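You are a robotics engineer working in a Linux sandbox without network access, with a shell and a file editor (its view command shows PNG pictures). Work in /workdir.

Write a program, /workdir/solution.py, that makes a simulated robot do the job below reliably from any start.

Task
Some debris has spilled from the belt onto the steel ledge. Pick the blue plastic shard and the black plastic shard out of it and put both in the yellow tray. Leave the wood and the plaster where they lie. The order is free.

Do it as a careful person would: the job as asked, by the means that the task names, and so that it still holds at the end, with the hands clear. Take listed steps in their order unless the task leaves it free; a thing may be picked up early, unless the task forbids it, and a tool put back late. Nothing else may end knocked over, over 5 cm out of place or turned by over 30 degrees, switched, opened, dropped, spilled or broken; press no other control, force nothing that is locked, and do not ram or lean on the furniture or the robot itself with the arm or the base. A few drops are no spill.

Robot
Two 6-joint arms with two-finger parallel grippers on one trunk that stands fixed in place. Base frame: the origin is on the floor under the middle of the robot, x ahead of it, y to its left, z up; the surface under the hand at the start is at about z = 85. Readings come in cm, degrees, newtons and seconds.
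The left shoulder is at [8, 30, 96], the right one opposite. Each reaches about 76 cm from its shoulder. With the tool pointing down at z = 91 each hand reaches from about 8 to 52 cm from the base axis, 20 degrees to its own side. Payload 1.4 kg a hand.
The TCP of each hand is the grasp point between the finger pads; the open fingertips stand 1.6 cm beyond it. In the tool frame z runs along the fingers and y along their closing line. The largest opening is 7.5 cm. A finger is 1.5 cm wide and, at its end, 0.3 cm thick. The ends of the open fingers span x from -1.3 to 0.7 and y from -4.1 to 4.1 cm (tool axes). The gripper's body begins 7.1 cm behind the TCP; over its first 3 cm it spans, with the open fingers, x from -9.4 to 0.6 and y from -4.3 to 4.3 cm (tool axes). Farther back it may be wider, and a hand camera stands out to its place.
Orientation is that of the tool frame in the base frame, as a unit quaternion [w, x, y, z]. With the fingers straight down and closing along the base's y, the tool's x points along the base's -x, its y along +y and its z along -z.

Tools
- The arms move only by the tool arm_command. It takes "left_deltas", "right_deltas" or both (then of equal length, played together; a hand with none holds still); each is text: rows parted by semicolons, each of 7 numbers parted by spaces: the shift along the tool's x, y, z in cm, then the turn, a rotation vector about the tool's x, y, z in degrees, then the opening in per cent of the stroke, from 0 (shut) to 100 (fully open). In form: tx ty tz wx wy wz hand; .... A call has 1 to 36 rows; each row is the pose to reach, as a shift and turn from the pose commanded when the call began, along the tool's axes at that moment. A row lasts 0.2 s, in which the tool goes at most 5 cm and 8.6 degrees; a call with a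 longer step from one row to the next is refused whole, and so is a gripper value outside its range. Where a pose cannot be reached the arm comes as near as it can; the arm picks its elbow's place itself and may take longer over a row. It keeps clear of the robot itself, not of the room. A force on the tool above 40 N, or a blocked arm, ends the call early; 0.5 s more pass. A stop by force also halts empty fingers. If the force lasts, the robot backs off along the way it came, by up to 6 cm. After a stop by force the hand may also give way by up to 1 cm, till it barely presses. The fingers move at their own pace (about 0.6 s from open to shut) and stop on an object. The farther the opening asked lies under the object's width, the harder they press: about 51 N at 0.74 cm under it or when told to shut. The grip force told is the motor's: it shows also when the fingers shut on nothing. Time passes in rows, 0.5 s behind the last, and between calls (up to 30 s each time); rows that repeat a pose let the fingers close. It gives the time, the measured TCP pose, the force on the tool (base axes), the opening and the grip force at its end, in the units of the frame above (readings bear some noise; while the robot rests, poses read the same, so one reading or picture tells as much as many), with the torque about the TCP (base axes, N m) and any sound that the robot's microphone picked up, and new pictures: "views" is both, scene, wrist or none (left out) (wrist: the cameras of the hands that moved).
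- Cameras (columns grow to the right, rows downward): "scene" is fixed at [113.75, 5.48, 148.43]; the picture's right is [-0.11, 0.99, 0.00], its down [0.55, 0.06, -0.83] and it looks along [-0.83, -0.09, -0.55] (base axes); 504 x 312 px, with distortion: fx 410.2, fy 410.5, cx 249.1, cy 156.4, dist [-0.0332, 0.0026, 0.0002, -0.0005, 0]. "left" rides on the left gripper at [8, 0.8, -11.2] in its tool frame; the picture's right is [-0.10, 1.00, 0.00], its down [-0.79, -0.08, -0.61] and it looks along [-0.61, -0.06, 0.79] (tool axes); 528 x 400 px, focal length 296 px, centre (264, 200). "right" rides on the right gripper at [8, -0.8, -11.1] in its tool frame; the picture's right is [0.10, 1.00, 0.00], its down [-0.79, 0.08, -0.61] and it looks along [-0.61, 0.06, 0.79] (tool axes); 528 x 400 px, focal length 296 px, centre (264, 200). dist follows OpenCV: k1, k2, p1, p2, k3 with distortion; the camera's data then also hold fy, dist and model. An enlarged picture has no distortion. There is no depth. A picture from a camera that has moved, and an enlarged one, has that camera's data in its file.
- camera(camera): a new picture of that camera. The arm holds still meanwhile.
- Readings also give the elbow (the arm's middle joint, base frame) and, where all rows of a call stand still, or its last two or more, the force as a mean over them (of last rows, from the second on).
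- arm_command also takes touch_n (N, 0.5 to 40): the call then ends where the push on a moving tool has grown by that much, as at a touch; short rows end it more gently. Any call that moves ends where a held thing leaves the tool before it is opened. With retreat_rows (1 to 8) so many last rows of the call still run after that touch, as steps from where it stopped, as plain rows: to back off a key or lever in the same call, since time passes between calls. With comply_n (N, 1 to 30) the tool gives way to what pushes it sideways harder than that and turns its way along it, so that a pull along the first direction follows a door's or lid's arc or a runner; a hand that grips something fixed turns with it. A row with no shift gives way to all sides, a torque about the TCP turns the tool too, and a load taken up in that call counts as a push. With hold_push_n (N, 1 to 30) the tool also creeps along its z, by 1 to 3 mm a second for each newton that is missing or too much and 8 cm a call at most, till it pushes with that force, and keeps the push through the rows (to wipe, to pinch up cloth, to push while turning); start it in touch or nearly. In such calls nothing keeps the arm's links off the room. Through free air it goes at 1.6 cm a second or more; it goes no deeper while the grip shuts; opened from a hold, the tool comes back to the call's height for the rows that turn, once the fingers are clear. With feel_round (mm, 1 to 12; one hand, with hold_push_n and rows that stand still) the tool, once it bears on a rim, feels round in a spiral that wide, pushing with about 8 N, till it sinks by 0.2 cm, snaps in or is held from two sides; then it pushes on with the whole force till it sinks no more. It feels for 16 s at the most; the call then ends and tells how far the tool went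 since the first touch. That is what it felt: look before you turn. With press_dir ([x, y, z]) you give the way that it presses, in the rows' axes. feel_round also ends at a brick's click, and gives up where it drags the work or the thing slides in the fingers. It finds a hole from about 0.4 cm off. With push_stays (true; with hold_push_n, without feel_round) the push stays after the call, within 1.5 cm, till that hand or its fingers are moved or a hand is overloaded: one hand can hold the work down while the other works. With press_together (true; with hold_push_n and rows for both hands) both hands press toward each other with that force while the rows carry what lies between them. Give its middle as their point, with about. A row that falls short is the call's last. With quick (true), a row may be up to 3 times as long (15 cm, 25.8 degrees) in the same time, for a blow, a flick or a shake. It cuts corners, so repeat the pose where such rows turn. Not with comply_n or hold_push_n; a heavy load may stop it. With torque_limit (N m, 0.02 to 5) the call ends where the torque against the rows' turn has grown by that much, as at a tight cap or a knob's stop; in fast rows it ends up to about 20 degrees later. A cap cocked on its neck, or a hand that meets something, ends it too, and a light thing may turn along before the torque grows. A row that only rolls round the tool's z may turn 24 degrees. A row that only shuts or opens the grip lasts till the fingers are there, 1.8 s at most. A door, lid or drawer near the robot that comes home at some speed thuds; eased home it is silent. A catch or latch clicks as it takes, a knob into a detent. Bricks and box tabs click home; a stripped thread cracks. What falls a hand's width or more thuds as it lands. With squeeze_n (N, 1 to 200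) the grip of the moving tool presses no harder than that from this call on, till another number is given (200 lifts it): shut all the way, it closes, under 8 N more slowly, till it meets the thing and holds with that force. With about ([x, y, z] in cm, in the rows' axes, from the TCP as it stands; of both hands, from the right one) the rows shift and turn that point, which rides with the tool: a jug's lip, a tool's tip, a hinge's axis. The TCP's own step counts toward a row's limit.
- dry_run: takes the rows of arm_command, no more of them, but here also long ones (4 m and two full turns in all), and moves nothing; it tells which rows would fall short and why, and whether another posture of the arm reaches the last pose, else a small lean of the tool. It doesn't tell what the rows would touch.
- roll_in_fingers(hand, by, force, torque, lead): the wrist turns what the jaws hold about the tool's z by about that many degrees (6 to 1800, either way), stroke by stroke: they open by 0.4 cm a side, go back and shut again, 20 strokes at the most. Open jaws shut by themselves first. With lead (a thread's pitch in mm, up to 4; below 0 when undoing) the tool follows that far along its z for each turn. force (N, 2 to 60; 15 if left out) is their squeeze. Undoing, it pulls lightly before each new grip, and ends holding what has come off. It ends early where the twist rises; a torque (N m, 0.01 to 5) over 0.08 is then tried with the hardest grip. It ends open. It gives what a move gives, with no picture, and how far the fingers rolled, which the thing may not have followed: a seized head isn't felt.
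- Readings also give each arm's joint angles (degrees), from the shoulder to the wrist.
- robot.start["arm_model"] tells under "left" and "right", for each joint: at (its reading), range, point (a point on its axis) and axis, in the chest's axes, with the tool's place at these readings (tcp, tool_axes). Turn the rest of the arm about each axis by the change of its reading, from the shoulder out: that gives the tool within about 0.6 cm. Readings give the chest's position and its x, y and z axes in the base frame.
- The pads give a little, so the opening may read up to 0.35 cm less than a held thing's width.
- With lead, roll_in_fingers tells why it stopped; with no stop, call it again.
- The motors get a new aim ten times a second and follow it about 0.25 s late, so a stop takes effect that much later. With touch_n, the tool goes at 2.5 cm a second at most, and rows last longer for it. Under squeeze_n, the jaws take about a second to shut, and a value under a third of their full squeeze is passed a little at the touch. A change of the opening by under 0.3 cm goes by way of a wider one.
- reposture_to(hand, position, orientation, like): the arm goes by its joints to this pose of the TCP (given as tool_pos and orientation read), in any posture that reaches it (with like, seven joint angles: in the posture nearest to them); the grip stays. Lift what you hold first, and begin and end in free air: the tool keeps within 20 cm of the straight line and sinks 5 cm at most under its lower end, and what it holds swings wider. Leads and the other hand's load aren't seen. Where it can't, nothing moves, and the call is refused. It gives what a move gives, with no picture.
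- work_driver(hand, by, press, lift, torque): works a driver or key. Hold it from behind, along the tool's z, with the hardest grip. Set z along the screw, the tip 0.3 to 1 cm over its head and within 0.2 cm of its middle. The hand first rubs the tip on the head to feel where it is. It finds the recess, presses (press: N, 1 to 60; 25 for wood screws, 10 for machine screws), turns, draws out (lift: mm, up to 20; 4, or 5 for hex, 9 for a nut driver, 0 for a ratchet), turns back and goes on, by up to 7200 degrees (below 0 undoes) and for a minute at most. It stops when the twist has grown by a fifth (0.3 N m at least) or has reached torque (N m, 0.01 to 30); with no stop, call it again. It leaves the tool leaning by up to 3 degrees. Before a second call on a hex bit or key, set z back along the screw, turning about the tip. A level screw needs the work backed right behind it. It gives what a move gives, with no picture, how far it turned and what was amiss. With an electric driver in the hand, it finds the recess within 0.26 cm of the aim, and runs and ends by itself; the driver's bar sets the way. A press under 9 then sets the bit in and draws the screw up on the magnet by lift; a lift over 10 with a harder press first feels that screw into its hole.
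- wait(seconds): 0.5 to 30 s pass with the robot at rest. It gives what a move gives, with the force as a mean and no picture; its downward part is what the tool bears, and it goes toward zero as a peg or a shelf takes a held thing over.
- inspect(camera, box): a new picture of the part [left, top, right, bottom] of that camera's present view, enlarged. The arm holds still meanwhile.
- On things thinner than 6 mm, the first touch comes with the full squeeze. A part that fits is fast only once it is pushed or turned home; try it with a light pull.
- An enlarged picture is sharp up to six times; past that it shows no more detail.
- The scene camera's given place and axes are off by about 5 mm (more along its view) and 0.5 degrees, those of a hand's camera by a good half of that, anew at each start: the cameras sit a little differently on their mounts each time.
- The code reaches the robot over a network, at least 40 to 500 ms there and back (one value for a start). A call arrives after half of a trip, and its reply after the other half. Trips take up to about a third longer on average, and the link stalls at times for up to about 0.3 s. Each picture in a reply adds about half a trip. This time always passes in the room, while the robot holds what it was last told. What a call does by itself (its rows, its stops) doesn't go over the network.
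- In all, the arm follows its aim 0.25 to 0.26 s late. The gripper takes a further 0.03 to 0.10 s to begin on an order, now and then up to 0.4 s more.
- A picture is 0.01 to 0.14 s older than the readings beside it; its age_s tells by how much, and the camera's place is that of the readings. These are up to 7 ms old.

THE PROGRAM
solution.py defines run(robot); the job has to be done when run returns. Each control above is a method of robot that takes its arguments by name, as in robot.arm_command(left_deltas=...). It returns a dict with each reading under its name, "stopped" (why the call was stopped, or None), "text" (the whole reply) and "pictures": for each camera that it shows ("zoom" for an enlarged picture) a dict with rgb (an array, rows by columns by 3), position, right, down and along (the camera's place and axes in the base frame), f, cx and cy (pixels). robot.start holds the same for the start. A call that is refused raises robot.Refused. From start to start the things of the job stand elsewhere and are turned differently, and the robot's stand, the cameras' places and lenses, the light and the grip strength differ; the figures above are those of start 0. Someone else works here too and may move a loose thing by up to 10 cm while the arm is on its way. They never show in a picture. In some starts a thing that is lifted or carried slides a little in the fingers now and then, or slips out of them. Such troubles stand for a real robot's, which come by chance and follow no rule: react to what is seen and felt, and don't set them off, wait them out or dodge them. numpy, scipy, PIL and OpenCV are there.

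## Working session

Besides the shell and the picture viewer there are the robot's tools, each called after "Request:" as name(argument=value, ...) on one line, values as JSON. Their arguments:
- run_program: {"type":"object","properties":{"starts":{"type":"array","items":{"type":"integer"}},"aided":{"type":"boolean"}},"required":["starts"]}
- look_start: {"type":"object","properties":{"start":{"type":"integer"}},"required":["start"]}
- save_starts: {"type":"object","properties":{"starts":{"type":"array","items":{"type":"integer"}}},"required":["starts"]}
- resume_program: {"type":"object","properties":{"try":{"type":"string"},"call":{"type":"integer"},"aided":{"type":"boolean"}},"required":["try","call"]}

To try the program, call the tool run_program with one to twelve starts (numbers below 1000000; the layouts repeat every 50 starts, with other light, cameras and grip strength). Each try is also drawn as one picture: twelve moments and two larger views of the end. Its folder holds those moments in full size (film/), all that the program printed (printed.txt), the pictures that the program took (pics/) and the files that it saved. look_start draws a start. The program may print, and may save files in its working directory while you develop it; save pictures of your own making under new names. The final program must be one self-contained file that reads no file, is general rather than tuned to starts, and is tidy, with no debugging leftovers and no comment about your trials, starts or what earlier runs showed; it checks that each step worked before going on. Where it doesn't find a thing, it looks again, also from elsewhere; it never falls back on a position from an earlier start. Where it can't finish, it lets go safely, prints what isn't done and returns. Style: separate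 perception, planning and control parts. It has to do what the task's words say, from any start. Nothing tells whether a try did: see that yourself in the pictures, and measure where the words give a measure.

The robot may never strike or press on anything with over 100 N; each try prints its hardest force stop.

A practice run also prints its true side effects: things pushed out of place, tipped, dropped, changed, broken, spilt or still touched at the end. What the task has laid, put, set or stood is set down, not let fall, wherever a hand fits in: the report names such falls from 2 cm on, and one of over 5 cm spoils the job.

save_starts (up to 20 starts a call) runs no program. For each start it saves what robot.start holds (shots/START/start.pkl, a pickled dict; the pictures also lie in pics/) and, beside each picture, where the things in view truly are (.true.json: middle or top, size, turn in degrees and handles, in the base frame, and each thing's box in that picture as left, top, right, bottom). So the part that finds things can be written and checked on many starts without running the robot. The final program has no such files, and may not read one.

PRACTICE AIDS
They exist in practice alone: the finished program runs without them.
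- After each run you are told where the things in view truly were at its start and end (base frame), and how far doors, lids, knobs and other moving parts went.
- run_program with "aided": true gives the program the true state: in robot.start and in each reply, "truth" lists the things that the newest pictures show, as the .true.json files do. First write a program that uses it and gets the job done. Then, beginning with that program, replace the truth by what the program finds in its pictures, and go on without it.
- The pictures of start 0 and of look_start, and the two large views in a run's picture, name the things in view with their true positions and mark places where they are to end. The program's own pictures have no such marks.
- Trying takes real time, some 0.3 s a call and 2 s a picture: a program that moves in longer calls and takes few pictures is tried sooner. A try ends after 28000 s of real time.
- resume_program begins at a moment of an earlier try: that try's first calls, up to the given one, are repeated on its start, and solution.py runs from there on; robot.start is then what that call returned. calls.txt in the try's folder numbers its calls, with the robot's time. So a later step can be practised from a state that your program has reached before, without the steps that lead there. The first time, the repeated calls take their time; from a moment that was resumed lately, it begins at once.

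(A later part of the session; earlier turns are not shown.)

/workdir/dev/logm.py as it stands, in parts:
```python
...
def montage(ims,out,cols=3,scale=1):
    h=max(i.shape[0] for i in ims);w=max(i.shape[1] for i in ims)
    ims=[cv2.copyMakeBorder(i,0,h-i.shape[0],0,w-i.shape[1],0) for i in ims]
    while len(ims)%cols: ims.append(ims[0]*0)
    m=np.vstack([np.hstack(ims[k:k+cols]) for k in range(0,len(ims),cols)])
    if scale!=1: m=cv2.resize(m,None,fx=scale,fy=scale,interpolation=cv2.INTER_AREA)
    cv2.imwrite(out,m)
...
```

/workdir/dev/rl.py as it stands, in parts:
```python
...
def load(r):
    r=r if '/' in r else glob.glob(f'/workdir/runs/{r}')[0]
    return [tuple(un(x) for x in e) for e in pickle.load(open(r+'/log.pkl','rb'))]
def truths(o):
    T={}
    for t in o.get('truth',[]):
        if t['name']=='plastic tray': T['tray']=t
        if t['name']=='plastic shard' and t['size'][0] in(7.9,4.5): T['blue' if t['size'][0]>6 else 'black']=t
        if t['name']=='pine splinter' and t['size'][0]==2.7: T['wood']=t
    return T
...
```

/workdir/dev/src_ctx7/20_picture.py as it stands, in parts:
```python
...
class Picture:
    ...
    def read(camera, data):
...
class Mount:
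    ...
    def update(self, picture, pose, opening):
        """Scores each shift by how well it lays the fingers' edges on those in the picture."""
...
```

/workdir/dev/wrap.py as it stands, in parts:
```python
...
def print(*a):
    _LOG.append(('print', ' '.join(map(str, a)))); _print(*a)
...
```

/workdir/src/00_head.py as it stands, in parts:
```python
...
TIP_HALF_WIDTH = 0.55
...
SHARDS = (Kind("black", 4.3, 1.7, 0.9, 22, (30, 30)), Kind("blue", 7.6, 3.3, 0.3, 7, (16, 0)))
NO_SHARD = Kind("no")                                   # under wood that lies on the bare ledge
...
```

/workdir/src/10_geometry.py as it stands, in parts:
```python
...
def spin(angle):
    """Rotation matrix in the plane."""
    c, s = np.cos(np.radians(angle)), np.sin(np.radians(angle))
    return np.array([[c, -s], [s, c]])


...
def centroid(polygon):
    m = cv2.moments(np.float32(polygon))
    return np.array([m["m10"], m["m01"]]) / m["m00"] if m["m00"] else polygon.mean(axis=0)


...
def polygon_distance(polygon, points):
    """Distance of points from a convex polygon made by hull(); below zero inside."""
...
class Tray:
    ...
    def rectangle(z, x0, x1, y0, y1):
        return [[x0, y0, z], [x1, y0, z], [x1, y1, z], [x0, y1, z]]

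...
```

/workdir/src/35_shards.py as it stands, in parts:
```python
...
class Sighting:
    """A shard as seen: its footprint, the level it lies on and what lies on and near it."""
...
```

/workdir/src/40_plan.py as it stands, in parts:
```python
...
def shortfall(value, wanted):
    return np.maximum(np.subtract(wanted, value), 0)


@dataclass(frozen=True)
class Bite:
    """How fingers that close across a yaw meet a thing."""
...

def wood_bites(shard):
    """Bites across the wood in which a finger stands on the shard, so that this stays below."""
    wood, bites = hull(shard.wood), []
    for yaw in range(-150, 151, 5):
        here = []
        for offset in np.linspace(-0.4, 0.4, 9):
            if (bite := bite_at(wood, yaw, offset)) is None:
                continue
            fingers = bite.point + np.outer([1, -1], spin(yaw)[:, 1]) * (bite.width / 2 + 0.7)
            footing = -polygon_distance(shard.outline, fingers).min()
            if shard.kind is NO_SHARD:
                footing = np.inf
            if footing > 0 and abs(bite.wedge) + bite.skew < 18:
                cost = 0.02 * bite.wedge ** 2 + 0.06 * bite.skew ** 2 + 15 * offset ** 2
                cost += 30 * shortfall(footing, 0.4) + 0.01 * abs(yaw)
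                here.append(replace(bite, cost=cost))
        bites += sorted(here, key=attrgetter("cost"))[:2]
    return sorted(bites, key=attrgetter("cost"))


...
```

```bash
cd /workdir; cat dev/t36.py dev/t37.py dev/t14.py dev/wrap.py dev/build.sh dev/rl.py; ls runs | tail -40
```

```text
# all wood grips: geometry and outcome
__name__='y'; exec(open('/workdir/dev/rl.py').read())
import os
out=[]
for r in sorted(glob.glob('/workdir/runs/0[1-9]*')):
    name=r.split('/')[-1]
    if not os.path.exists(r+'/log.pkl') or name<sys.argv[1]: continue
    try: L=load(r)
    except Exception as x: print(name,x); continue
    T={}; sh=None; pend=None; prev=None
    for e in L:
        if e[0]=='>home_in': h,sh,g=e[1][:3]
        if e[0]=='refind' and e[2] is not None: pic=e[1][0]; sh=e[1][1].moved(asmove(e[2]))
        if e[0]=='>grip' and sh is not None and sh.wood is not None: pend=(e[1][0],dict(T),prev)
        if e[0]=='call' and 'left_width' in e[3]:
            T.update(truths(e[3])); prev=e[3]
            if pend and 'wood' in pend[1]:
                P,T0,o0=pend; w0,w1=T0['wood'],T['wood']; pend=None
                yaw=np.degrees(np.arctan2(-P.axes[0,1],P.axes[1,1])); pitch=np.degrees(np.arcsin(-P.axes[2,0])); roll=np.degrees(np.arcsin(P.axes[2,1]))
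                loc=(sh.wood-P.tip[:2])@spin(yaw); d=(np.array(w1['centre'][:2])-w0['centre'][:2])@spin(yaw)
                rel=(yaw-w0['yaw']+180)%360-180
                print(f"{name:13} {e[4]:3} {sh.kind.colour:4} rel{rel:5.0f} p{pitch:4.0f} r{roll:4.1f} cen{centroid(hull(loc)).round(2)} F{o0[h+'_force'][2]:5.1f} w{e[3][h+'_width']:.2f} gf{e[3][h+'_gripper_force']} d{d.round(1)} a{(w1['yaw']-w0['yaw']+180)%360-180:.0f} {w1.get('tilt','')}",e[2].get('squeeze_n'))
                out.append((name,e[4],rel,pitch,roll,loc,(sh.outline-P.tip[:2])@spin(yaw),d,(w1['yaw']-w0['yaw']+180)%360-180,e[3][h+'_width']))
pickle.dump(out,open('/workdir/dev/woodgrips.pkl','wb'))
__name__='y'; exec(open('/workdir/dev/rl.py').read())
G=pickle.load(open('/workdir/dev/woodgrips.pkl','rb')); ims=[]
for name,n,rel,pitch,roll,loc,outl,d,a,w in G:
    im=np.full((170,170,3),255,np.uint8); S=45
    mid=TIP_HALF_WIDTH*np.clip(4*np.sin(np.radians(pitch)),-1,1)
    P=lambda p:np.int32(np.c_[85+S*(p[:,0]-mid),85-S*p[:,1]])
    cv2.polylines(im,[P(outl)],True,(255,120,0),1); cv2.polylines(im,[P(loc)],True,(0,0,255),1); cv2.polylines(im,[P(hull(loc))],True,(0,160,0),1)
    for x in(-.55,.55): cv2.line(im,(int(85+S*x),20),(int(85+S*x),150),(0,0,0),1)
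    cv2.putText(im,f'{name[:3]}_{name[9:]} p{pitch:.0f} d{d[0]:.1f} a{a:.0f}',(2,12),0,.38,(0,0,255) if w<1 else (0,0,0),1); cv2.rectangle(im,(0,0),(169,169),(200,200,200)); ims.append(im)
montage(ims,'/workdir/dev/m1.png',10)
# detection regression on dev/set
__name__='x'; exec(open('/workdir/dev/rl.py').read())
ims=[]
for f in sorted(glob.glob(f'/workdir/dev/set/{sys.argv[1] if len(sys.argv)>1 else ""}*.pkl')):
    S=pickle.load(open(f,'rb')); t0=time.time(); line={k:'' for k in SHARDS}
    for n,where,d,T in S:
        p=Picture(**d)
        for k in SHARDS:
            if k.colour not in T: continue
            c=np.array(T[k.colour]['centre']); ex='examine' in where and p.camera!='scene'
            px=p.project(c); inview=(px>15).all() and (px<np.array(p.rgb.shape[1::-1])-15).all() and not p.hidden[int(px[1]),int(px[0])] and p.depth(c)>2
            tray=Tray(np.array(T['tray']['centre'][:2]),T['tray']['yaw']); inview=inview and (tray.clearance(np.linspace(c+.3*UP,p.position,200))>0).all()
            if ex and not(inview and np.linalg.norm(p.position-c)<30): continue
            F=find_shards(p,k,around(c,15),85,.05) if ex else find_shards(p,k,WORK_AREA,85,.1)
            good=[s for s in F if np.linalg.norm(s.middle-c[:2])<3.5]; bad=[s for s in F if np.linalg.norm(s.middle-c[:2])>=3.5]
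            tag=('E' if ex else p.camera[0])+str(n)
            if good: line[k]+=f' {tag}:{good[0].doubt:.1f}'
            elif inview: line[k]+=f' {tag}:MISS'
            for b in bad[:2]: line[k]+=f' [{tag} {b.middle.round(0)}:{b.doubt:.1f}]'
            for s,txt in [(b.middle,'FALSE') for b in bad[:1]]+([(c[:2],'MISS')] if inview and not good and p.camera!='scene' else []):
                q=np.int32(p.project(at_height(s,85.4))); im=cv2.copyMakeBorder(p.rgb[...,::-1].copy(),50,50,50,50,0)[q[1]:q[1]+100,q[0]:q[0]+100]
                if im.shape[:2]==(100,100): im=cv2.resize(im,None,fx=2,fy=2); cv2.putText(im,f'{f[-6:-4]} {tag} {k.colour[:3]} {txt}',(3,14),0,.45,(0,0,255),1); ims.append(im)
    for k in SHARDS: print(f[-15:-4],k.colour,line[k])
    print('  ',round(time.time()-t0),'s',flush=True)
if ims: montage(ims[:48],'/workdir/dev/m1.png',8)


# ---- development logging (not part of the final program)
import pickle as _pickle, time as _time, traceback as _tb
_LOG = []
def _plain(v):
    if hasattr(v, '__dataclass_fields__'): return {'_c': type(v).__name__, **{k: _plain(getattr(v, k)) for k in v.__dataclass_fields__}}
    if isinstance(v, (list, tuple)): return [_plain(x) for x in v]
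    if callable(v): return np.array([v(np.array(p, float)) for p in ((0, 0), (1, 0))])
    return v
class _Proxy:
    def __init__(s, r): s._r = r; s.start = r.start; s.Refused = r.Refused; s.n = 0; _LOG.append(('call', 'start', {}, dict(r.start), 0))
    def __getattr__(s, n):
        import inspect
        def f(**k):
            o = getattr(s._r, n)(**k); s.n += 1
            where = '<'.join(fr.function for fr in inspect.stack(0)[2:6] if fr.function not in ('g', 'run'))
            _LOG.append(('call', where, k, dict(o), s.n)); return o
        return f
def _spy(name, keep=lambda a: a):
    f = globals()[name]
    def g(*a, **k):
        r = f(*a, **k); _LOG.append((name, _plain(keep(a)), _plain(r))); return r
    globals()[name] = g
for _n in ('refind', 'study', 'find_bare_wood'): _spy(_n)
_spy('best_supported')
def _spym(cls, name, what):
    f = getattr(cls, name)
    def g(s, *a, **k):
        _LOG.append(('>' + name, _plain(what(s, *a)))); return f(s, *a, **k)
    setattr(cls, name, g)
_spym(Job, 'home_in', lambda s, arm, shard, grasp: [arm.hand, shard, grasp, s.eyes.tracker.state.copy()])
_spym(Arm, 'hop', lambda s, t, r: [t, s.pose])
_spym(Arm, 'play', lambda s, aims: [s.hand, aims[-1], s.chain.error.copy()])
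_spym(Arm, 'grip', lambda s, *a: [s.pose])
_run = run
_print = print
def print(*a):
    _LOG.append(('print', ' '.join(map(str, a)))); _print(*a)
_f0 = Job.free_hands
def _fh(s):
    s.bad = getattr(s, 'bad', 0) + 1; _f0(s)
    if s.bad > 5: raise RuntimeError('dev: too many setbacks')
Job.free_hands = _fh
def run(robot):
    t = _time.process_time()
    try: _run(_Proxy(robot))
    except Exception: print(_tb.format_exc())
    _LOG.append(('cpu', _time.process_time() - t))
    _pickle.dump(_LOG, open('log.pkl', 'wb'))
#!/bin/bash
# build.sh | build.sh final | build.sh resume RUN N [END] | build.sh fresh RUN ONLY_WOOD
cd /workdir; cat src/*.py > solution.py
[ "$1" = final ] || cat dev/wrap.py >> solution.py
[ "$1" = resume -o "$1" = fresh ] && { echo "_RUN, _N, _END = '$2', $3, ${4:-9999}"; cat dev/$1_tail.py; } >> solution.py
python3 -c "import ast;ast.parse(open('solution.py').read())" && wc -l solution.py
# read a run log:  rl.py RUN [from to]
exec(''.join(open(f).read() for f in sorted(__import__('glob').glob('/workdir/src/[0-4]*.py'))))
import sys,pickle,glob,json,time
sys.path.insert(0,'/workdir/dev'); from logm import montage
np.set_printoptions(suppress=True,linewidth=200,legacy='1.25')
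C={'Bite':Bite,'Pose':Pose,'Picture':Picture,'Sighting':Sighting,'Kind':Kind,'Landing':Landing,'Tray':Tray}
def un(v):
    if isinstance(v,dict) and v.get('_c')=='Kind': return next(k for k in (*SHARDS,NO_SHARD) if k.colour==v['colour'])
    if isinstance(v,dict) and '_c' in v: return C[v['_c']](**{k:un(x) for k,x in v.items() if k!='_c'}) if v['_c'] in C else v
    if isinstance(v,list): return [un(x) for x in v]
    return v
def load(r):
    r=r if '/' in r else glob.glob(f'/workdir/runs/{r}')[0]
    return [tuple(un(x) for x in e) for e in pickle.load(open(r+'/log.pkl','rb'))]
def truths(o):
    T={}
    for t in o.get('truth',[]):
        if t['name']=='plastic tray': T['tray']=t
        if t['name']=='plastic shard' and t['size'][0] in(7.9,4.5): T['blue' if t['size'][0]>6 else 'black']=t
        if t['name']=='pine splinter' and t['size'][0]==2.7: T['wood']=t
    return T
def asmove(m): return None if m is None else (lambda p:m[0]+p@np.array([m[1]-m[0],(m[1]-m[0])[::-1]*[-1,1]]))
def drawn(p,sh,move=None):
    im=p.rgb[...,::-1].copy(); im=np.uint8(np.clip(im*1.25,0,255))
    cv2.drawContours(im,[c[:,None] for c in contours(p.hidden)],-1,(0,200,200),1)
    if sh is not None:
        if move is not None: sh=sh.moved(move)
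        for poly,z,col in((sh.outline,sh.kind.thickness,(0,255,0)),(sh.wood,sh.kind.thickness+.4,(0,0,255))):
            if poly is not None: cv2.polylines(im,[np.int32(p.project(at_height(poly,sh.level+z)).round())],True,col,1)
        for q in p.project(at_height(sh.clutter,sh.level+.3)): cv2.circle(im,np.int32(q),1,(255,0,255))
    return im
_seen={}
def changed(o):
    s=''
    for k,t in truths(o).items():
        v=f"{k}{t['centre']}{t['yaw']:.0f}"+(f" tilt{t['tilt']}" if t.get('tilt') else '')
        if _seen.get(k)!=v: s+=' '+v; _seen[k]=v
    return s
if __name__=='__main__':
    L=load(sys.argv[1]); lo,hi=(map(int,sys.argv[2:4]) if len(sys.argv)>3 and sys.argv[2][0]!='-' else (0,9999)); n=0; ims=[]; ch={h:Chain(L[0][3],h) for h in SIDES}
    for e in L:
        if e[0]=='call': n=e[4]
        if not lo<=n<=hi: 
            if e[0]=='>play': h,aim,err=e[1]
            continue
        if e[0]=='>play': h,aim,err=e[1]
        elif e[0]=='call' and n and '-q' not in sys.argv or e[0]=='call' and n and (e[3].get('stopped') or 'grip' in e[1] or 'set_fingers<set_down' in e[1]):
            o=e[3]
            if 'left_width' not in o: continue
            ch[h].error=err; r=tool_reading(o,h); P=ch[h].true_pose(r,joint_reading(o,h)[ch[h].live])
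            print(n,f"{o['clock']:.0f}s",e[1][:28],h[0],'tip',P.tip.round(2),'lag',(r.tip-aim.tip).round(2),turn_vector(r.axes@aim.axes.T).round(1),'w',o[h+'_width'],'F',o[h+'_force'][2],o['stopped'] or '','OOR' if 'out of reach' in o['text'] else '',changed(o))
        elif e[0]=='study':
            sh=e[2]; print('   study',sh.kind.colour,None if sh is None else (sh.middle.round(2),np.round(extent(sh.outline),1),round(sh.doubt,1),sh.wood is not None)); ims.append(drawn(e[1][0],sh)); ims.append(drawn(e[1][1],sh)); cv2.putText(ims[-1],str(n),(5,20),0,.7,(0,0,255),2)
        elif e[0]=='find_bare_wood':
            sh=e[2]; print('   bare wood',None if sh is None else ((centroid(sh.wood)-centroid(e[1][1])).round(2),turn_between(e[1][1],sh.wood))); ims.append(drawn(e[1][0],sh)); cv2.putText(ims[-1],str(n),(5,20),0,.7,(0,0,255),2)
        elif e[0]=='refind':
            p,sh=e[1]; m=asmove(e[2]); print('   refind',None if m is None else ((m(sh.middle)-sh.middle).round(2),round(np.degrees(np.arctan2(*(e[2][1]-e[2][0])[::-1])),1))); ims.append(drawn(p,sh,m)); cv2.putText(ims[-1],str(n),(5,20),0,.7,(0,0,255),2)
        elif e[0]=='>home_in': g=e[1][2]; print('   GRASP',g.pose.tip.round(2),f"y{np.degrees(np.arctan2(-g.pose.axes[0,1],g.pose.axes[1,1])):.0f}p{np.degrees(np.arcsin(-g.pose.axes[2,0])):.0f}",'op',g.opening,'' if g.slide is None else f'SLIDE{g.slide.round(1)}','cost',round(g.cost,1),'state',e[1][3].round(1)[[0,1,2,9,10,11,12,13,14,15,16,17,18,19,20]])
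        elif e[0]=='best_supported': print('   leads',[p.round(1) for p in e[2]],len(e[1][0]))
        elif e[0] in('print','cpu'): print('  ',e)
    if ims: montage(ims[:12],'/workdir/dev/m1.png',3)
025_start111
025_start114
025_start119
026_start20
026_start21
026_start22
026_start23
026_start24
026_start25
026_start26
026_start27
026_start28
026_start29
027_start22
027_start23
027_start25
027_start28
028_start125
028_start22
028_start25
028_start28
028_start75
028_start78
029_start128
029_start28
029_start54
029_start62
029_start68
030_start30
030_start31
030_start32
030_start33
030_start34
030_start35
030_start36
030_start37
030_start38
030_start39
031_start35
031_start36
```

```bash
cd /workdir; python3 dev/t36.py 016 | cut -c1-150; python3 dev/t37.py
```

```text
018_start106   60 blue rel -160 p   0 r 0.0 cen[-0.09  0.15] F  5.6 w1.40 gf7.7 d[ 0.  -0.2] a-4 0 4
018_start107   57 blue rel   11 p  16 r-0.5 cen[0.29 0.02] F  3.9 w1.38 gf4.3 d[0.1 0.2] a-10 0 4
018_start113   67 blue rel   20 p   8 r 0.1 cen[0.38 0.03] F  1.4 w1.42 gf5.6 d[0.1 0.1] a-1 0 4
018_start51    66 blue rel -155 p   0 r-0.1 cen[ 0.01 -0.  ] F  6.4 w1.41 gf6.2 d[0. 0.] a0 1 4
018_start52    60 blue rel   20 p   9 r-0.1 cen[0.22 0.03] F  3.5 w1.37 gf5.0 d[0.  0.1] a-1 0 4
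018_start53    58 blue rel -161 p   1 r 0.1 cen[-0.1   0.06] F  7.6 w1.38 gf6.8 d[-0.2 -0.1] a-6 0 4
018_start54    58 blue rel   18 p   0 r-0.1 cen[0.06 0.02] F  5.1 w1.40 gf5.4 d[-0.1 -0.1] a-5 0 4
018_start59    82 blue rel   19 p   8 r-0.7 cen[0.23 0.26] F  3.2 w1.38 gf7.2 d[-0.1 -0.3] a-2 22 4
018_start61    59 blue rel   21 p   1 r-1.1 cen[0.03 0.24] F  5.2 w1.37 gf6.1 d[-0.1 -0.1] a0 0 4
018_start62    91 blue rel -158 p -10 r-0.2 cen[-0.59  0.03] F  5.1 w1.40 gf4.2 d[-0.1 -0. ] a0 0 4
018_start64    69 blue rel -157 p   8 r-0.1 cen[ 0.2  -0.11] F  4.4 w1.37 gf6.0 d[-0.   0.1] a-2 0 4
018_start69    59 blue rel -162 p -11 r-0.5 cen[-0.51  0.01] F  6.9 w1.40 gf5.6 d[-0.1 -0.2] a-5 1 4
024_start107   76 blue rel   23 p   4 r-0.4 cen[ 0.35 -0.09] F  2.9 w1.38 gf7.7 d[0.1 0.1] a-2 0 4
024_start50    85 blue rel   22 p  17 r 0.4 cen[0.17 0.07] F  3.3 w1.36 gf5.6 d[0.2 0. ] a-3 0 4
024_start52    77 blue rel   18 p   4 r-0.4 cen[0.2  0.17] F  6.5 w1.40 gf6.5 d[0.1 0.1] a-4 0 4
024_start53    59 blue rel -161 p  -0 r 0.3 cen[-0.26  0.14] F  6.7 w1.40 gf4.2 d[-0.4 -0.3] a0 0 4
024_start55   108 blue rel -160 p   7 r 0.8 cen[ 0.09 -0.16] F  4.9 w1.36 gf6.5 d[0. 0.] a-1 0 4
024_start59    81 blue rel   23 p   0 r-0.1 cen[ 0.25 -0.04] F  3.7 w1.40 gf6.6 d[0.1 0.1] a-4 0 4
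024_start60    77 blue rel   23 p  16 r 0.6 cen[0.15 0.08] F  2.8 w1.33 gf6.3 d[0.1 0. ] a1 0 4
024_start63    67 blue rel   20 p   8 r 0.1 cen[0.32 0.1 ] F  2.8 w1.39 gf6.5 d[ 0.1 -0. ] a-5 1 4
024_start65   101 blue rel   20 p   8 r-0.2 cen[ 0.18 -0.01] F  3.3 w1.38 gf5.4 d[0.1 0.1] a-5 1 4
024_start66   133 blue rel   24 p  -4 r-0.8 cen[-0.31 -0.16] F  4.0 w1.35 gf7.2 d[0. 0.] a0 0 4
024_start67    61 blue rel -156 p   0 r-0.0 cen[-0.09  0.09] F  6.5 w1.42 gf5.5 d[ 0.1 -0.1] a-2 0 4
024_start68   132 blue rel -161 p -16 r 0.2 cen[-0.66 -0.21] F  3.7 w1.38 gf6.4 d[-0.1 -0.1] a-3 1 4
025_start101   87 blue rel -155 p   1 r-0.5 cen[-0.16  0.18] F  6.7 w1.41 gf4.2 d[ 0.1 -0.3] a0 0 4
025_start101  152 no   rel -159 p   0 r-0.3 cen[-0.15  0.26] F  5.1 w1.40 gf7.5 d[ 0.  -0.2] a-3 1 4
025_start101  171 no   rel  -65 p  -0 r-0.3 cen[-0.22  0.09] F  4.1 w1.65 gf4.4 d[ 0.3 -0.2] a-22 1 4
025_start101  188 no   rel   17 p  -0 r-0.2 cen[0.2 0.1] F  5.9 w1.40 gf6.2 d[-0.4 -0.1] a-7 1 4
025_start103   80 blue rel -161 p  -0 r 0.2 cen[-0.21  0.06] F  4.7 w1.37 gf5.1 d[-0.1 -0.2] a-6 1 4
025_start103  155 no   rel -160 p  -0 r 0.1 cen[-0.32 -0.01] F  5.7 w1.44 gf2.8 d[-0.5 -0.5] a0 0 4
025_start104   85 blue rel   18 p  -0 r-0.6 cen[0.06 0.03] F  5.6 w1.40 gf7.0 d[-0.1 -0.1] a-6 0 4
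025_start111   85 blue rel   21 p   0 r-1.1 cen[0.22 0.26] F  6.1 w1.42 gf4.4 d[-0.1 -0.1] a-4 0 4
025_start111  164 no   rel   20 p   0 r-0.6 cen[0.12 0.24] F  6.0 w1.39 gf4.9 d[0.  0.2] a-1 0 4
025_start114   67 blue rel -157 p   8 r-0.7 cen[0.23 0.16] F  5.0 w1.37 gf6.7 d[ 0.1 -0.2] a-1 0 4
025_start114  121 no   rel -160 p   8 r-0.5 cen[ 0.42 -0.08] F  4.2 w1.33 gf6.6 d[-0.1  0.1] a-2 1 4
025_start119   87 blue rel -167 p -10 r-0.2 cen[-0.39  0.15] F  4.9 w1.39 gf6.1 d[-0.2 -0.4] a-5 0 4
025_start119  157 no   rel -162 p -16 r 0.1 cen[-0.32 -0.08] F  4.8 w1.40 gf5.8 d[-0.1 -0.2] a-3 0 4
025_start119  174 no   rel -163 p  -0 r-1.1 cen[-0.13  0.15] F  6.0 w1.41 gf4.5 d[-0.   0.1] a-6 0 4
025_start119  191 no   rel -163 p  -0 r-1.1 cen[-0.11  0.21] F  5.2 w1.43 gf2.6 d[-0.   0.1] a-3 0 4
025_start119  210 no   rel -165 p   0 r-1.1 cen[-0.    0.14] F  6.2 w1.39 gf5.7 d[-0.1  0. ] a-7 1 4
027_start22   108 blue rel   22 p   0 r-0.1 cen[-0.15  0.02] F  5.1 w1.37 gf5.8 d[0. 0.] a-3 0 4
027_start23    80 blue rel -169 p  -4 r-0.2 cen[-0.5  -0.03] F  6.6 w1.37 gf6.6 d[-0.1  0. ] a-9 0 4
027_start25   151 blue rel   18 p  16 r-0.2 cen[0.52 0.05] F  3.5 w1.39 gf8.1 d[0.2 0. ] a-2 0 4
027_start28    97 blue rel -149 p -26 r-1.3 cen[-0.44  0.37] F  3.1 w1.39 gf6.5 d[-0.2 -0.3] a12 3 4
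028_start125  189 blue rel   20 p  16 r 0.3 cen[ 0.4  -0.01] F  2.5 w1.38 gf2.6 d[0. 0.] a-1 1 4
028_start22    61 blue rel   21 p   0 r-0.1 cen[-0.05  0.02] F  6.6 w1.36 gf6.3 d[-0.1 -0.1] a-2 0 4
028_start25   169 blue rel   22 p  16 r 0.2 cen[0.54 0.08] F  5.1 w1.39 gf7.4 d[0.1 0.1] a2 1 4
028_start28   203 blue rel -160 p  -4 r-0.6 cen[-0.64  0.13] F  4.5 w1.41 gf7.0 d[ 0.1 -0. ] a-5 0 4
028_start75   276 blue rel   18 p  16 r-0.0 cen[0.49 0.08] F  4.2 w1.35 gf7.4 d[0.3 0. ] a-2 0 4
028_start78   153 blue rel -157 p  -0 r-0.3 cen[-0.36  0.07] F  4.9 w1.39 gf6.1 d[-0.  -0.3] a0 0 4
029_start128  162 blue rel -157 p  -4 r-0.1 cen[-0.46 -0.01] F  1.4 w1.38 gf6.5 d[ 0.6 -0.1] a0 3 4
029_start28   150 blue rel -157 p  -4 r-0.6 cen[-0.64  0.25] F  2.6 w1.44 gf4.0 d[-0.1  0. ] a-2 2 4
029_start54    82 blue rel   21 p  -0 r-0.7 cen[0.04 0.13] F  4.4 w1.39 gf5.7 d[-0.  -0.1] a-1 0 4
029_start62   102 blue rel -157 p   9 r-0.1 cen[0.12 0.14] F  4.8 w1.37 gf6.8 d[-0.  -0.2] a1 1 4
029_start68   136 blue rel -161 p -16 r-0.1 cen[-0.45 -0.17] F  4.3 w1.39 gf6.1 d[-0.4 -0.4] a-5 0 4
031_start35    72 blue rel -163 p   8 r 0.3 cen[0.29 0.04] F  3.1 w0.00 gf0.1 d[19.2  1.9] a-144 0 4
031_start36   134 blue rel   41 p  16 r 0.2 cen[ 0.51 -0.01] F  2.4 w1.38 gf3.6 d[0.3 0.2] a21 0 4
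031_start36   191 no   rel -163 p -16 r-0.2 cen[-0.48 -0.08] F  2.4 w1.39 gf4.1 d[-0.1  0. ] a-3 0 4
```

View /workdir/dev/m1.png

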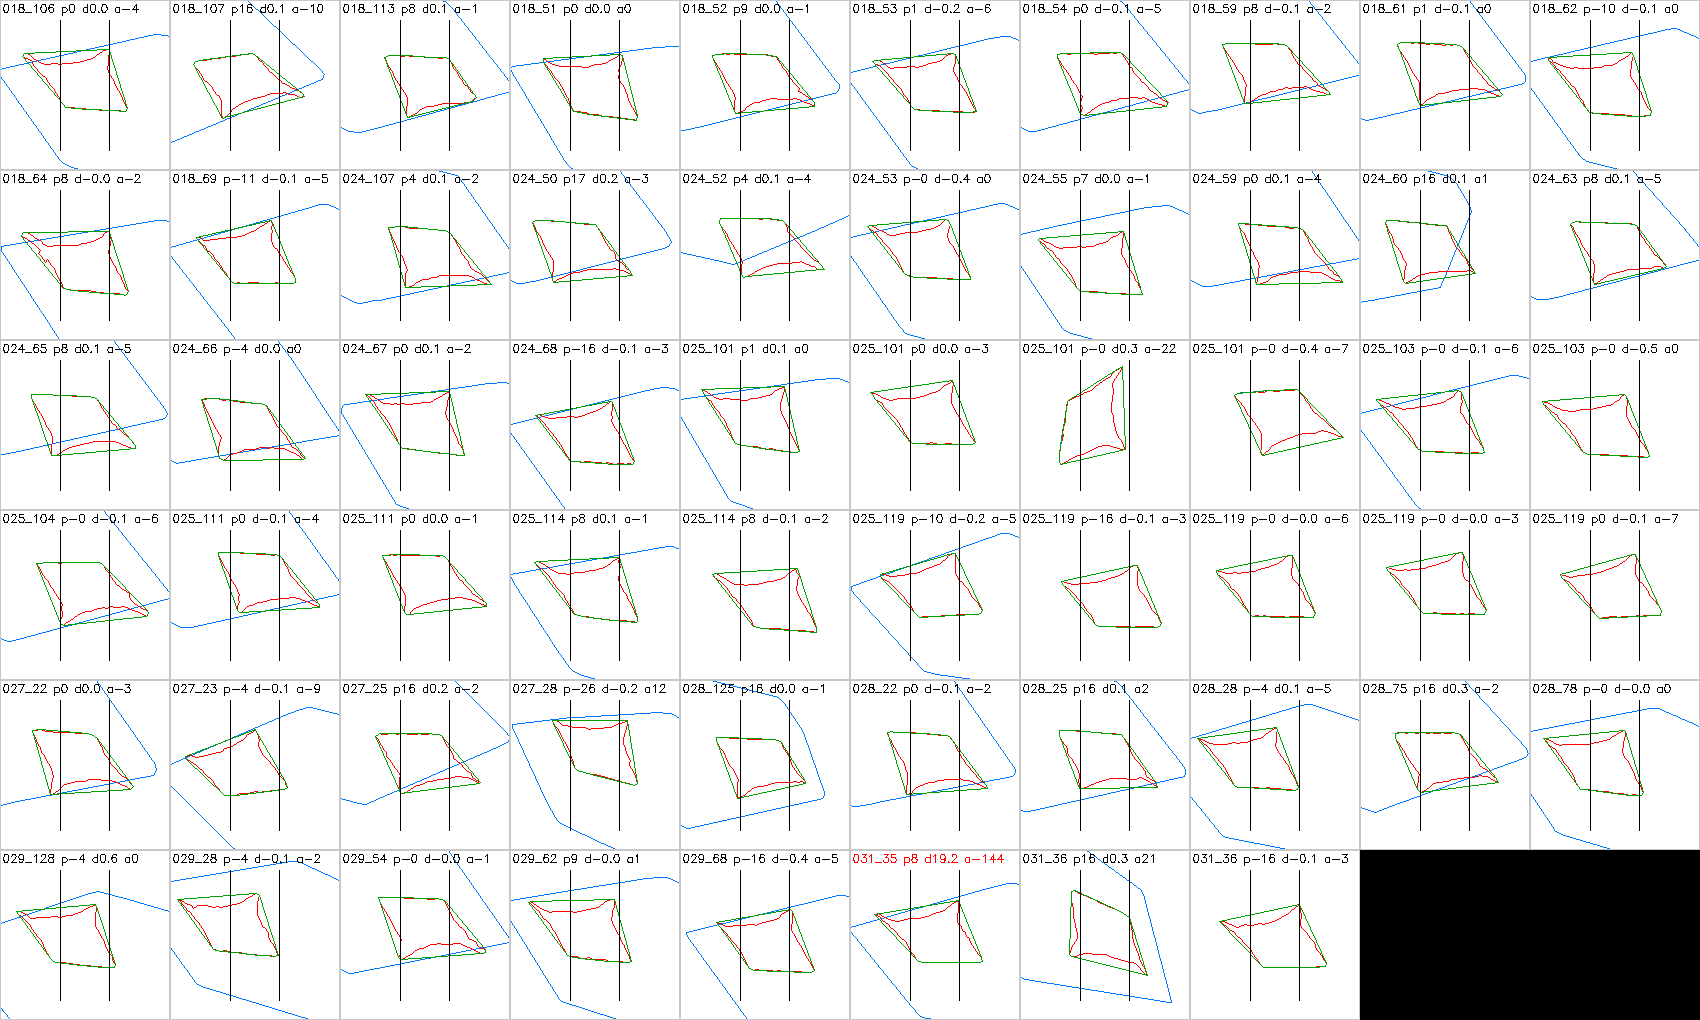

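```bash
cd /workdir; cp -r src dev/src_ctx8; cat dev/ed.py; ls runs/030_start36 runs/031_start36; cat > /tmp/e1.py <<'EOF'
exec(open('/workdir/dev/ed.py').read())
f='/workdir/src/40_plan.py'
s=open(f).read()
a=s.index('def wood_bites(shard):'); b=s.index('@dataclass(frozen=True)\nclass Catch')
s=s[:a]+'''def widest_bite(border, yaw):
    """The bite at the place where a ragged border is widest, so that no slope drives it out."""
    along, across = ((border - centroid(border)) @ spin(yaw)).T
    spans = across[:, None] - across - np.abs(along[:, None] - along)
    offset = 0.85 * along[list(np.unravel_index(np.argmax(spans), spans.shape))].mean()
    held = across[np.abs(along - offset) < TIP_HALF_WIDTH]
    point = centroid(border) + spin(yaw) @ [offset, (held.min() + held.max()) / 2]
    return Bite(yaw, point, np.ptp(held), wedge=np.sign(offset), skew=0.0)


def wood_bites(shard):
    """Bites the narrow way across the wood in which a finger stands on the shard, so that this
    stays below."""
    narrow = min((widest_bite(shard.wood, yaw) for yaw in range(0, 180, 2)), key=attrgetter("width"))
    bites = []
    for skew, half_turns in product(range(-15, 16, 5), (-1, 0)):
        bite = widest_bite(shard.wood, narrow.yaw + skew + 180 * half_turns)
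        fingers = bite.point + np.outer([1, -1], spin(bite.yaw)[:, 1]) * (bite.width / 2 + 0.7)
        footing = np.inf if shard.kind is NO_SHARD else -polygon_distance(shard.outline, fingers).min()
        if footing > 0:
            cost = 0.5 + 0.05 * skew ** 2 + 30 * shortfall(footing, 0.4) + 0.01 * abs(bite.yaw)
            bites.append(replace(bite, cost=cost))
    return sorted(bites, key=attrgetter("cost"))


'''+s[b:]
open(f,'w').write(s)
EOF
python3 /tmp/e1.py
cat > dev/t39.py <<'EOF'
# narrow way of the wood in all logged studies, against the truth
__name__='y'; exec(open('/workdir/dev/rl.py').read())
import os
S=[]
if not os.path.exists('/workdir/dev/woodseen.pkl'):
    for r in sorted(glob.glob('/workdir/runs/0[1-9]*')):
        name=r.split('/')[-1]
        if not os.path.exists(r+'/log.pkl') or name<'018': continue
        try: L=load(r)
        except Exception as x: continue
        T={}
        for e in L:
            if e[0]=='call': T.update(truths(e[3]))
            if e[0]=='study' and e[2] is not None and e[2].wood is not None: S.append((name,e[2].wood,e[2].outline,T.get('wood')))
    pickle.dump(S,open('/workdir/dev/woodseen.pkl','wb'))
S=pickle.load(open('/workdir/dev/woodseen.pkl','rb')); ims=[]; rels=[]
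for name,w,o,t in S:
    sh=Sighting(SHARDS[1],o,85,wood=w); B=wood_bites(sh)
    if not B: print(name,'none'); B=wood_bites(replace(sh,kind=NO_SHARD))
    b=B[0]; rel=None if t is None else (b.yaw-t['yaw']+90)%180-90
    if rel is not None: rels.append(rel)
    im=np.full((130,130,3),255,np.uint8); K=35
    P=lambda p:np.int32(65+K*((p-b.point)@spin(b.yaw))*[1,-1])
    cv2.polylines(im,[P(o)],True,(255,120,0),1); cv2.polylines(im,[P(w)],True,(0,0,255),1)
    for x in(-.55,.55): cv2.line(im,(int(65+K*x),15),(int(65+K*x),120),(0,0,0),1)
    cv2.putText(im,f'{name[:3]}_{name[9:]} {rel if rel is None else round(rel)} c{b.cost:.0f} w{b.width:.1f}',(2,12),0,.34,(0,0,0),1); cv2.rectangle(im,(0,0),(129,129),(200,200,200)); ims.append(im)
print(len(S),np.round(sorted(rels)))
montage(ims[-130:],'/workdir/dev/m1.png',13)
EOF
python3 dev/t39.py
```

```text
def sub(f,a,b):
    f='/workdir/src/'+f
    s=open(f).read(); assert s.count(a)==1,(f,s.count(a),a); open(f,'w').write(s.replace(a,b))
def between(f,a,b,new):
    f='/workdir/src/'+f
    s=open(f).read(); i=s.index(a); j=s.index(b,i) if b else len(s); open(f,'w').write(s[:i]+new+s[j:])
runs/030_start36:
calls.txt
film
film.png
pics
printed.txt
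solution.py

runs/031_start36:
calls.txt
film
film.png
log.pkl
pics
printed.txt
solution.py
107 [16. 16. 16. 16. 16. 16. 16. 16. 16. 16. 16. 16. 17. 17. 17. 17. 17. 17. 17. 17. 17. 17. 17. 17. 17. 17. 17. 17. 17. 17. 17. 17. 17. 17. 17. 17. 17. 17. 17. 17. 17. 17. 17. 17. 18. 18. 18. 18. 18.
 18. 18. 18. 18. 18. 18. 18. 18. 18. 18. 18. 18. 18. 18. 18. 18. 18. 18. 18. 18. 18. 18. 18. 18. 18. 18. 18. 18. 18. 18. 18. 18. 18. 18. 18. 18. 18. 18. 18. 18. 19. 19. 19. 19. 19. 19. 19. 19. 19.
 19. 19. 20. 20. 20. 20. 20. 20. 21.]
```

View /workdir/dev/m1.png

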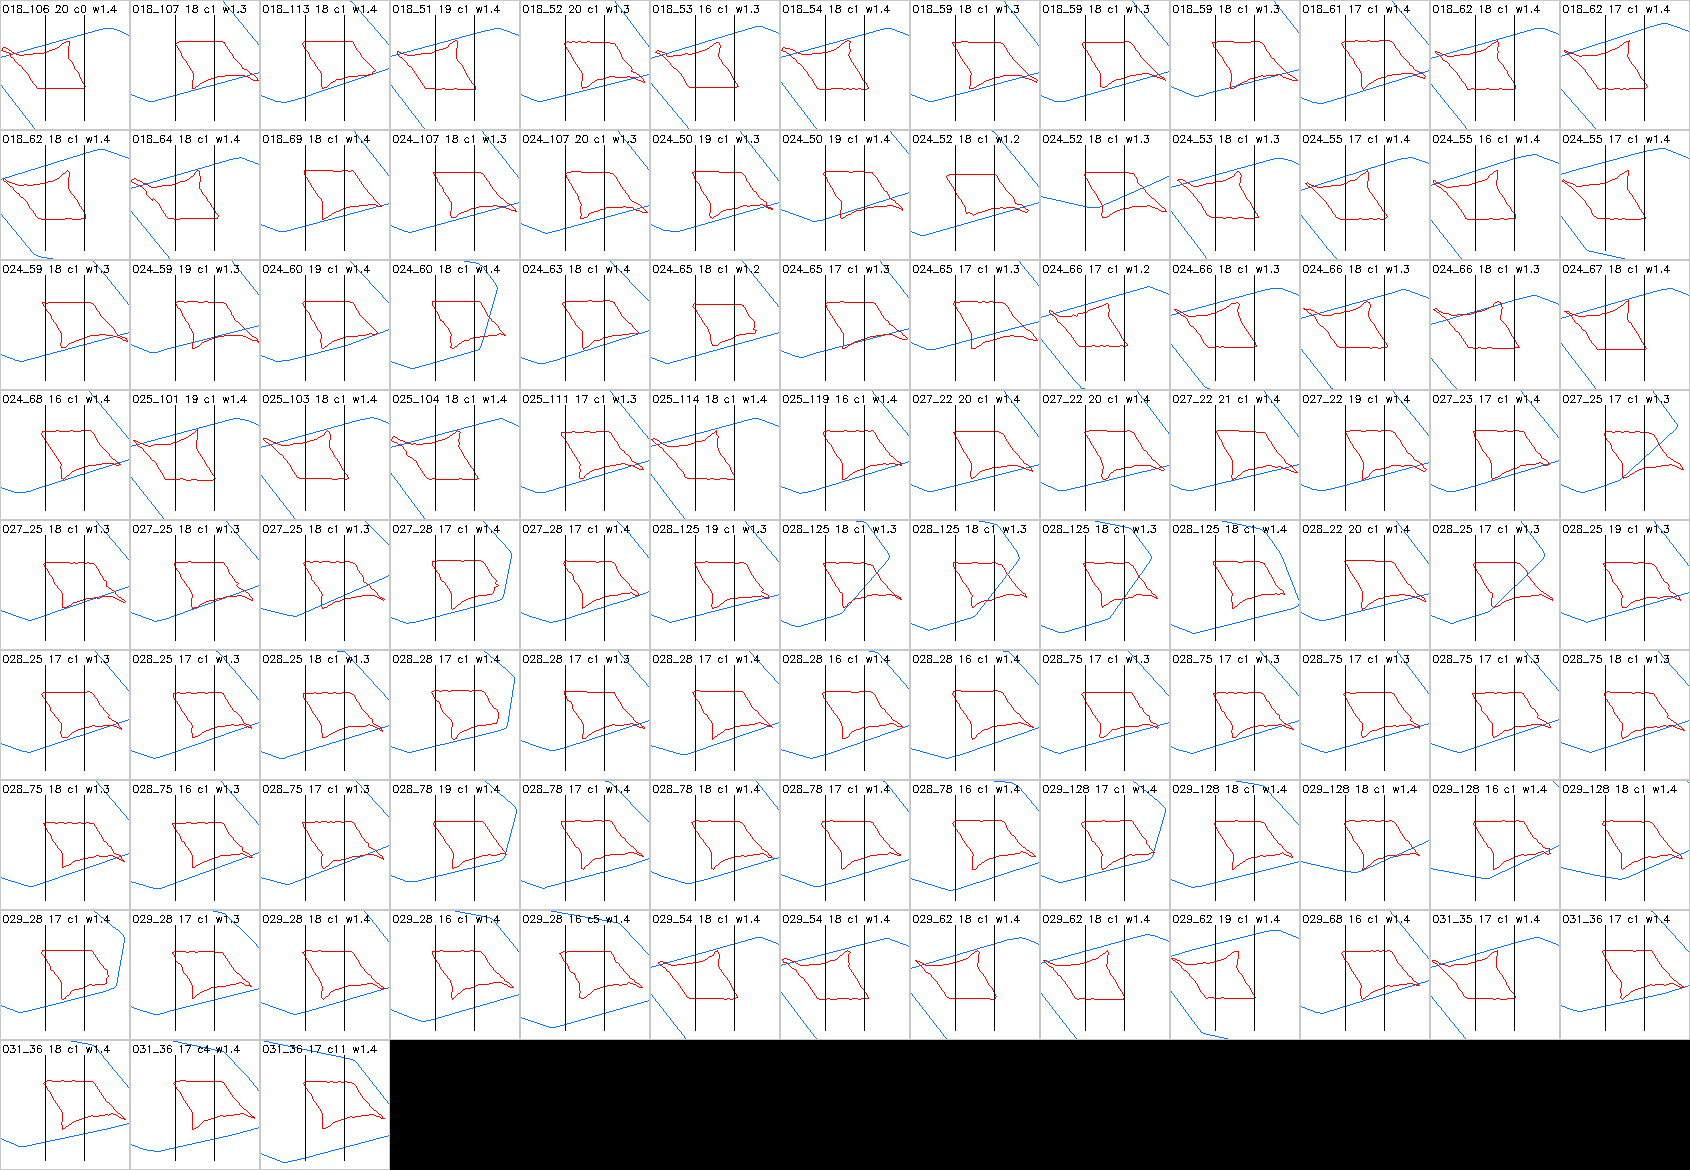

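```bash
cd /workdir; python3 dev/rl.py 031_start36 55 140 | grep -v "^[0-9]* .*rest<track" | cut -c1-230 | grep -E "study|GRASP|wood|blue|print"
```

```text
55 144s play<follow<go r tip [48.81 -9.78 95.9 ] lag [-0.12 -0.05 -0.2 ] [ 0.2  0.6 -0.5] w 1.62 F 1.6    blue[60.9, 29.1, 85.1]-98 tray[52.0, 0.0, 88.7]100 black[49.6, -9.6, 97.0]-151 tilt26 wood[60.3, 27.2, 85.5]-105
   study black (array([49.74, -8.88]), array([4.3, 1.7]), 0.2, False)
   study blue (array([60.99, 29.29]), array([7.8, 3.3]), 1.0, True)
   GRASP [61.29 29.63 85.3 ] y-0p24 op 0.5 SLIDE[-4.5 -0. ] cost 10.6 state [51.7 -0.2 99.8  2.7  1.4  0.3  0.1 -0.4 -0.1 -0.9 -0.8 -0.4 -0.   0.  -0. ]
77 215s play<glide<shift l tip [62.3  29.44 85.77] lag [-0.05  0.1  -0.63] [-0.3  1.  -0.2] w 0.59 F 0.9    blue[61.0, 29.1, 85.1]-98
84 225s play<glide<shift l tip [61.42 29.68 85.74] lag [-0.13  0.13 -0.42] [-0.1  0.6 -0.1] w 0.59 F 0.7    blue[61.1, 29.1, 85.1]-98 wood[60.4, 27.2, 85.5]-105
87 229s play<glide<shift l tip [61.63 29.72 85.63] lag [0.08 0.17 0.52] [ 0.  -0.1 -0. ] w 0.59 F 4.8    blue[61.2, 29.1, 85.1]-98 wood[60.6, 27.2, 85.5]-105
88 232s play<glide<shift l tip [58.11 29.69 85.66] lag [1.03 0.13 0.55] [ 0.  -2.2 -0. ] w 0.59 F 2.2    blue[59.1, 29.1, 85.1]-98 wood[58.6, 27.2, 85.5]-104
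89 234s play<glide<shift l tip [57.   29.56 88.74] lag [-0.08  0.01 -0.93] [ 0.   0.8 -0. ] w 0.59 F -1.8    blue[58.8, 29.1, 85.1]-98 wood[58.3, 27.2, 85.5]-104
   study blue (array([58.91, 29.15]), array([7.7, 3.3]), 1.3, True)
   GRASP [59.75 29.43 85.3 ] y-0p24 op 0.5 SLIDE[-3.4  1.3] cost 9.4 state [51.7 -0.2 99.8  2.5  1.3  0.3  0.1 -0.4 -0.2 -0.9 -0.8 -0.5 -0.   0.  -0. ]
99 267s play<glide<shift l tip [59.71 29.52 85.48] lag [-0.07  0.09 -0.12] [-0.1  0.4 -0.2] w 0.59 F 1.5    blue[58.9, 29.1, 85.1]-98 wood[58.4, 27.2, 85.5]-104
102 271s play<glide<shift l tip [59.82 29.56 85.42] lag [0.04 0.13 0.87] [-0.2 -0.1 -0.2] w 0.59 F 5.3    blue[59.0, 29.1, 85.1]-98 wood[58.5, 27.2, 85.5]-104
103 273s play<glide<shift l tip [57.77 30.34 85.49] lag [ 1.44 -0.34  0.94] [-0.1 -2.8  0.1] w 0.59 F 2.3    blue[57.6, 29.5, 85.1]-97 wood[57.3, 27.6, 85.5]-103
104 276s play<glide<shift l tip [56.26 30.47 88.61] lag [-0.07 -0.21 -0.88] [-0.2  0.9  0.1] w 0.59 F -2.2    blue[57.2, 29.5, 85.1]-97 wood[56.9, 27.6, 85.5]-103
   study blue (array([57.43, 29.41]), array([7.6, 3.2]), 2.0, True)
   GRASP [57.72 29.91 85.3 ] y-0p24 op 0.5 SLIDE[-3.3 -0. ] cost 14.7 state [51.7 -0.2 99.9  2.4  1.2  0.2  0.1 -0.4 -0.3 -0.9 -0.8 -0.5 -0.   0.  -0. ]
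115 309s play<glide<shift l tip [57.69 30.29 85.39] lag [0.2  0.08 1.12] [ 0.1 -0.9 -0.2] w 0.59 F 3.5    wood[57.0, 27.6, 85.5]-103
116 310s play<glide<shift l tip [57.8  30.29 85.41] lag [0.3  0.09 1.49] [-0.1 -1.1 -0.2] w 0.59 F 5.6    blue[57.3, 29.5, 85.1]-97
118 312s play<glide<shift l tip [57.96 30.33 85.34] lag [0.47 0.12 2.12] [ 0.1 -1.5 -0.2] w 0.59 F 8.0    blue[57.5, 29.5, 85.1]-97 wood[57.2, 27.6, 85.5]-103
119 315s play<glide<shift l tip [57.02 30.31 85.45] lag [2.86 0.1  2.24] [ 0.2 -6.4 -0.1] w 0.59 F 3.3    blue[56.8, 29.5, 85.1]-96 wood[56.5, 27.7, 85.5]-103
120 317s play<glide<shift l tip [54.04 30.29 88.55] lag [-0.13  0.08 -0.91] [ 0.   1.  -0.1] w 0.59 F -3.3    blue[55.3, 29.5, 85.1]-95 wood[55.3, 27.7, 85.5]-101
   study blue (array([55.56, 29.59]), array([7.6, 3.3]), 0.4, True)
   GRASP [55.28 27.97 85.3 ] y-60p16 op 2.8  cost 19.6 state [51.7 -0.2 99.9  2.4  1.2  0.1  0.1 -0.4 -0.3 -0.9 -0.8 -0.5 -0.   0.  -0. ]
134 359s play<set_fingers<grip l tip [55.03 27.81 85.3 ] lag [0.13 0.09 0.22] [ 0.1 -0.  -0.2] w 1.38 F 1.1    blue[55.8, 29.7, 85.1]-92 wood[55.6, 27.5, 85.5]-80
135 363s play<glide<hop l tip [60.12 27.63 85.89] lag [-0.03  0.16 -0.04] [ 0.1  0.1 -0.1] w 1.39 F 0.0    wood[60.6, 27.3, 86.0]-82 tilt9
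136 365s play<glide<shift l tip [60.29 27.66 85.61] lag [0.13 0.19 0.23] [ 0.1 -0.3 -0.1] w 1.39 F 0.7    wood[60.8, 27.3, 85.7]-82 tilt9
137 366s play<glide<shift l tip [60.26 27.65 85.32] lag [0.11 0.19 0.29] [ 0.  -0.2 -0.1] w 1.39 F 2.7    wood[60.8, 27.3, 85.4]-82 tilt9
140 370s play<set_fingers<set_down l tip [60.49 27.74 85.38] lag [0.33 0.27 1.05] [ 0.3 -1.1  0. ] w 2.3 F 2.7    wood[60.8, 27.3, 85.2]-82
```

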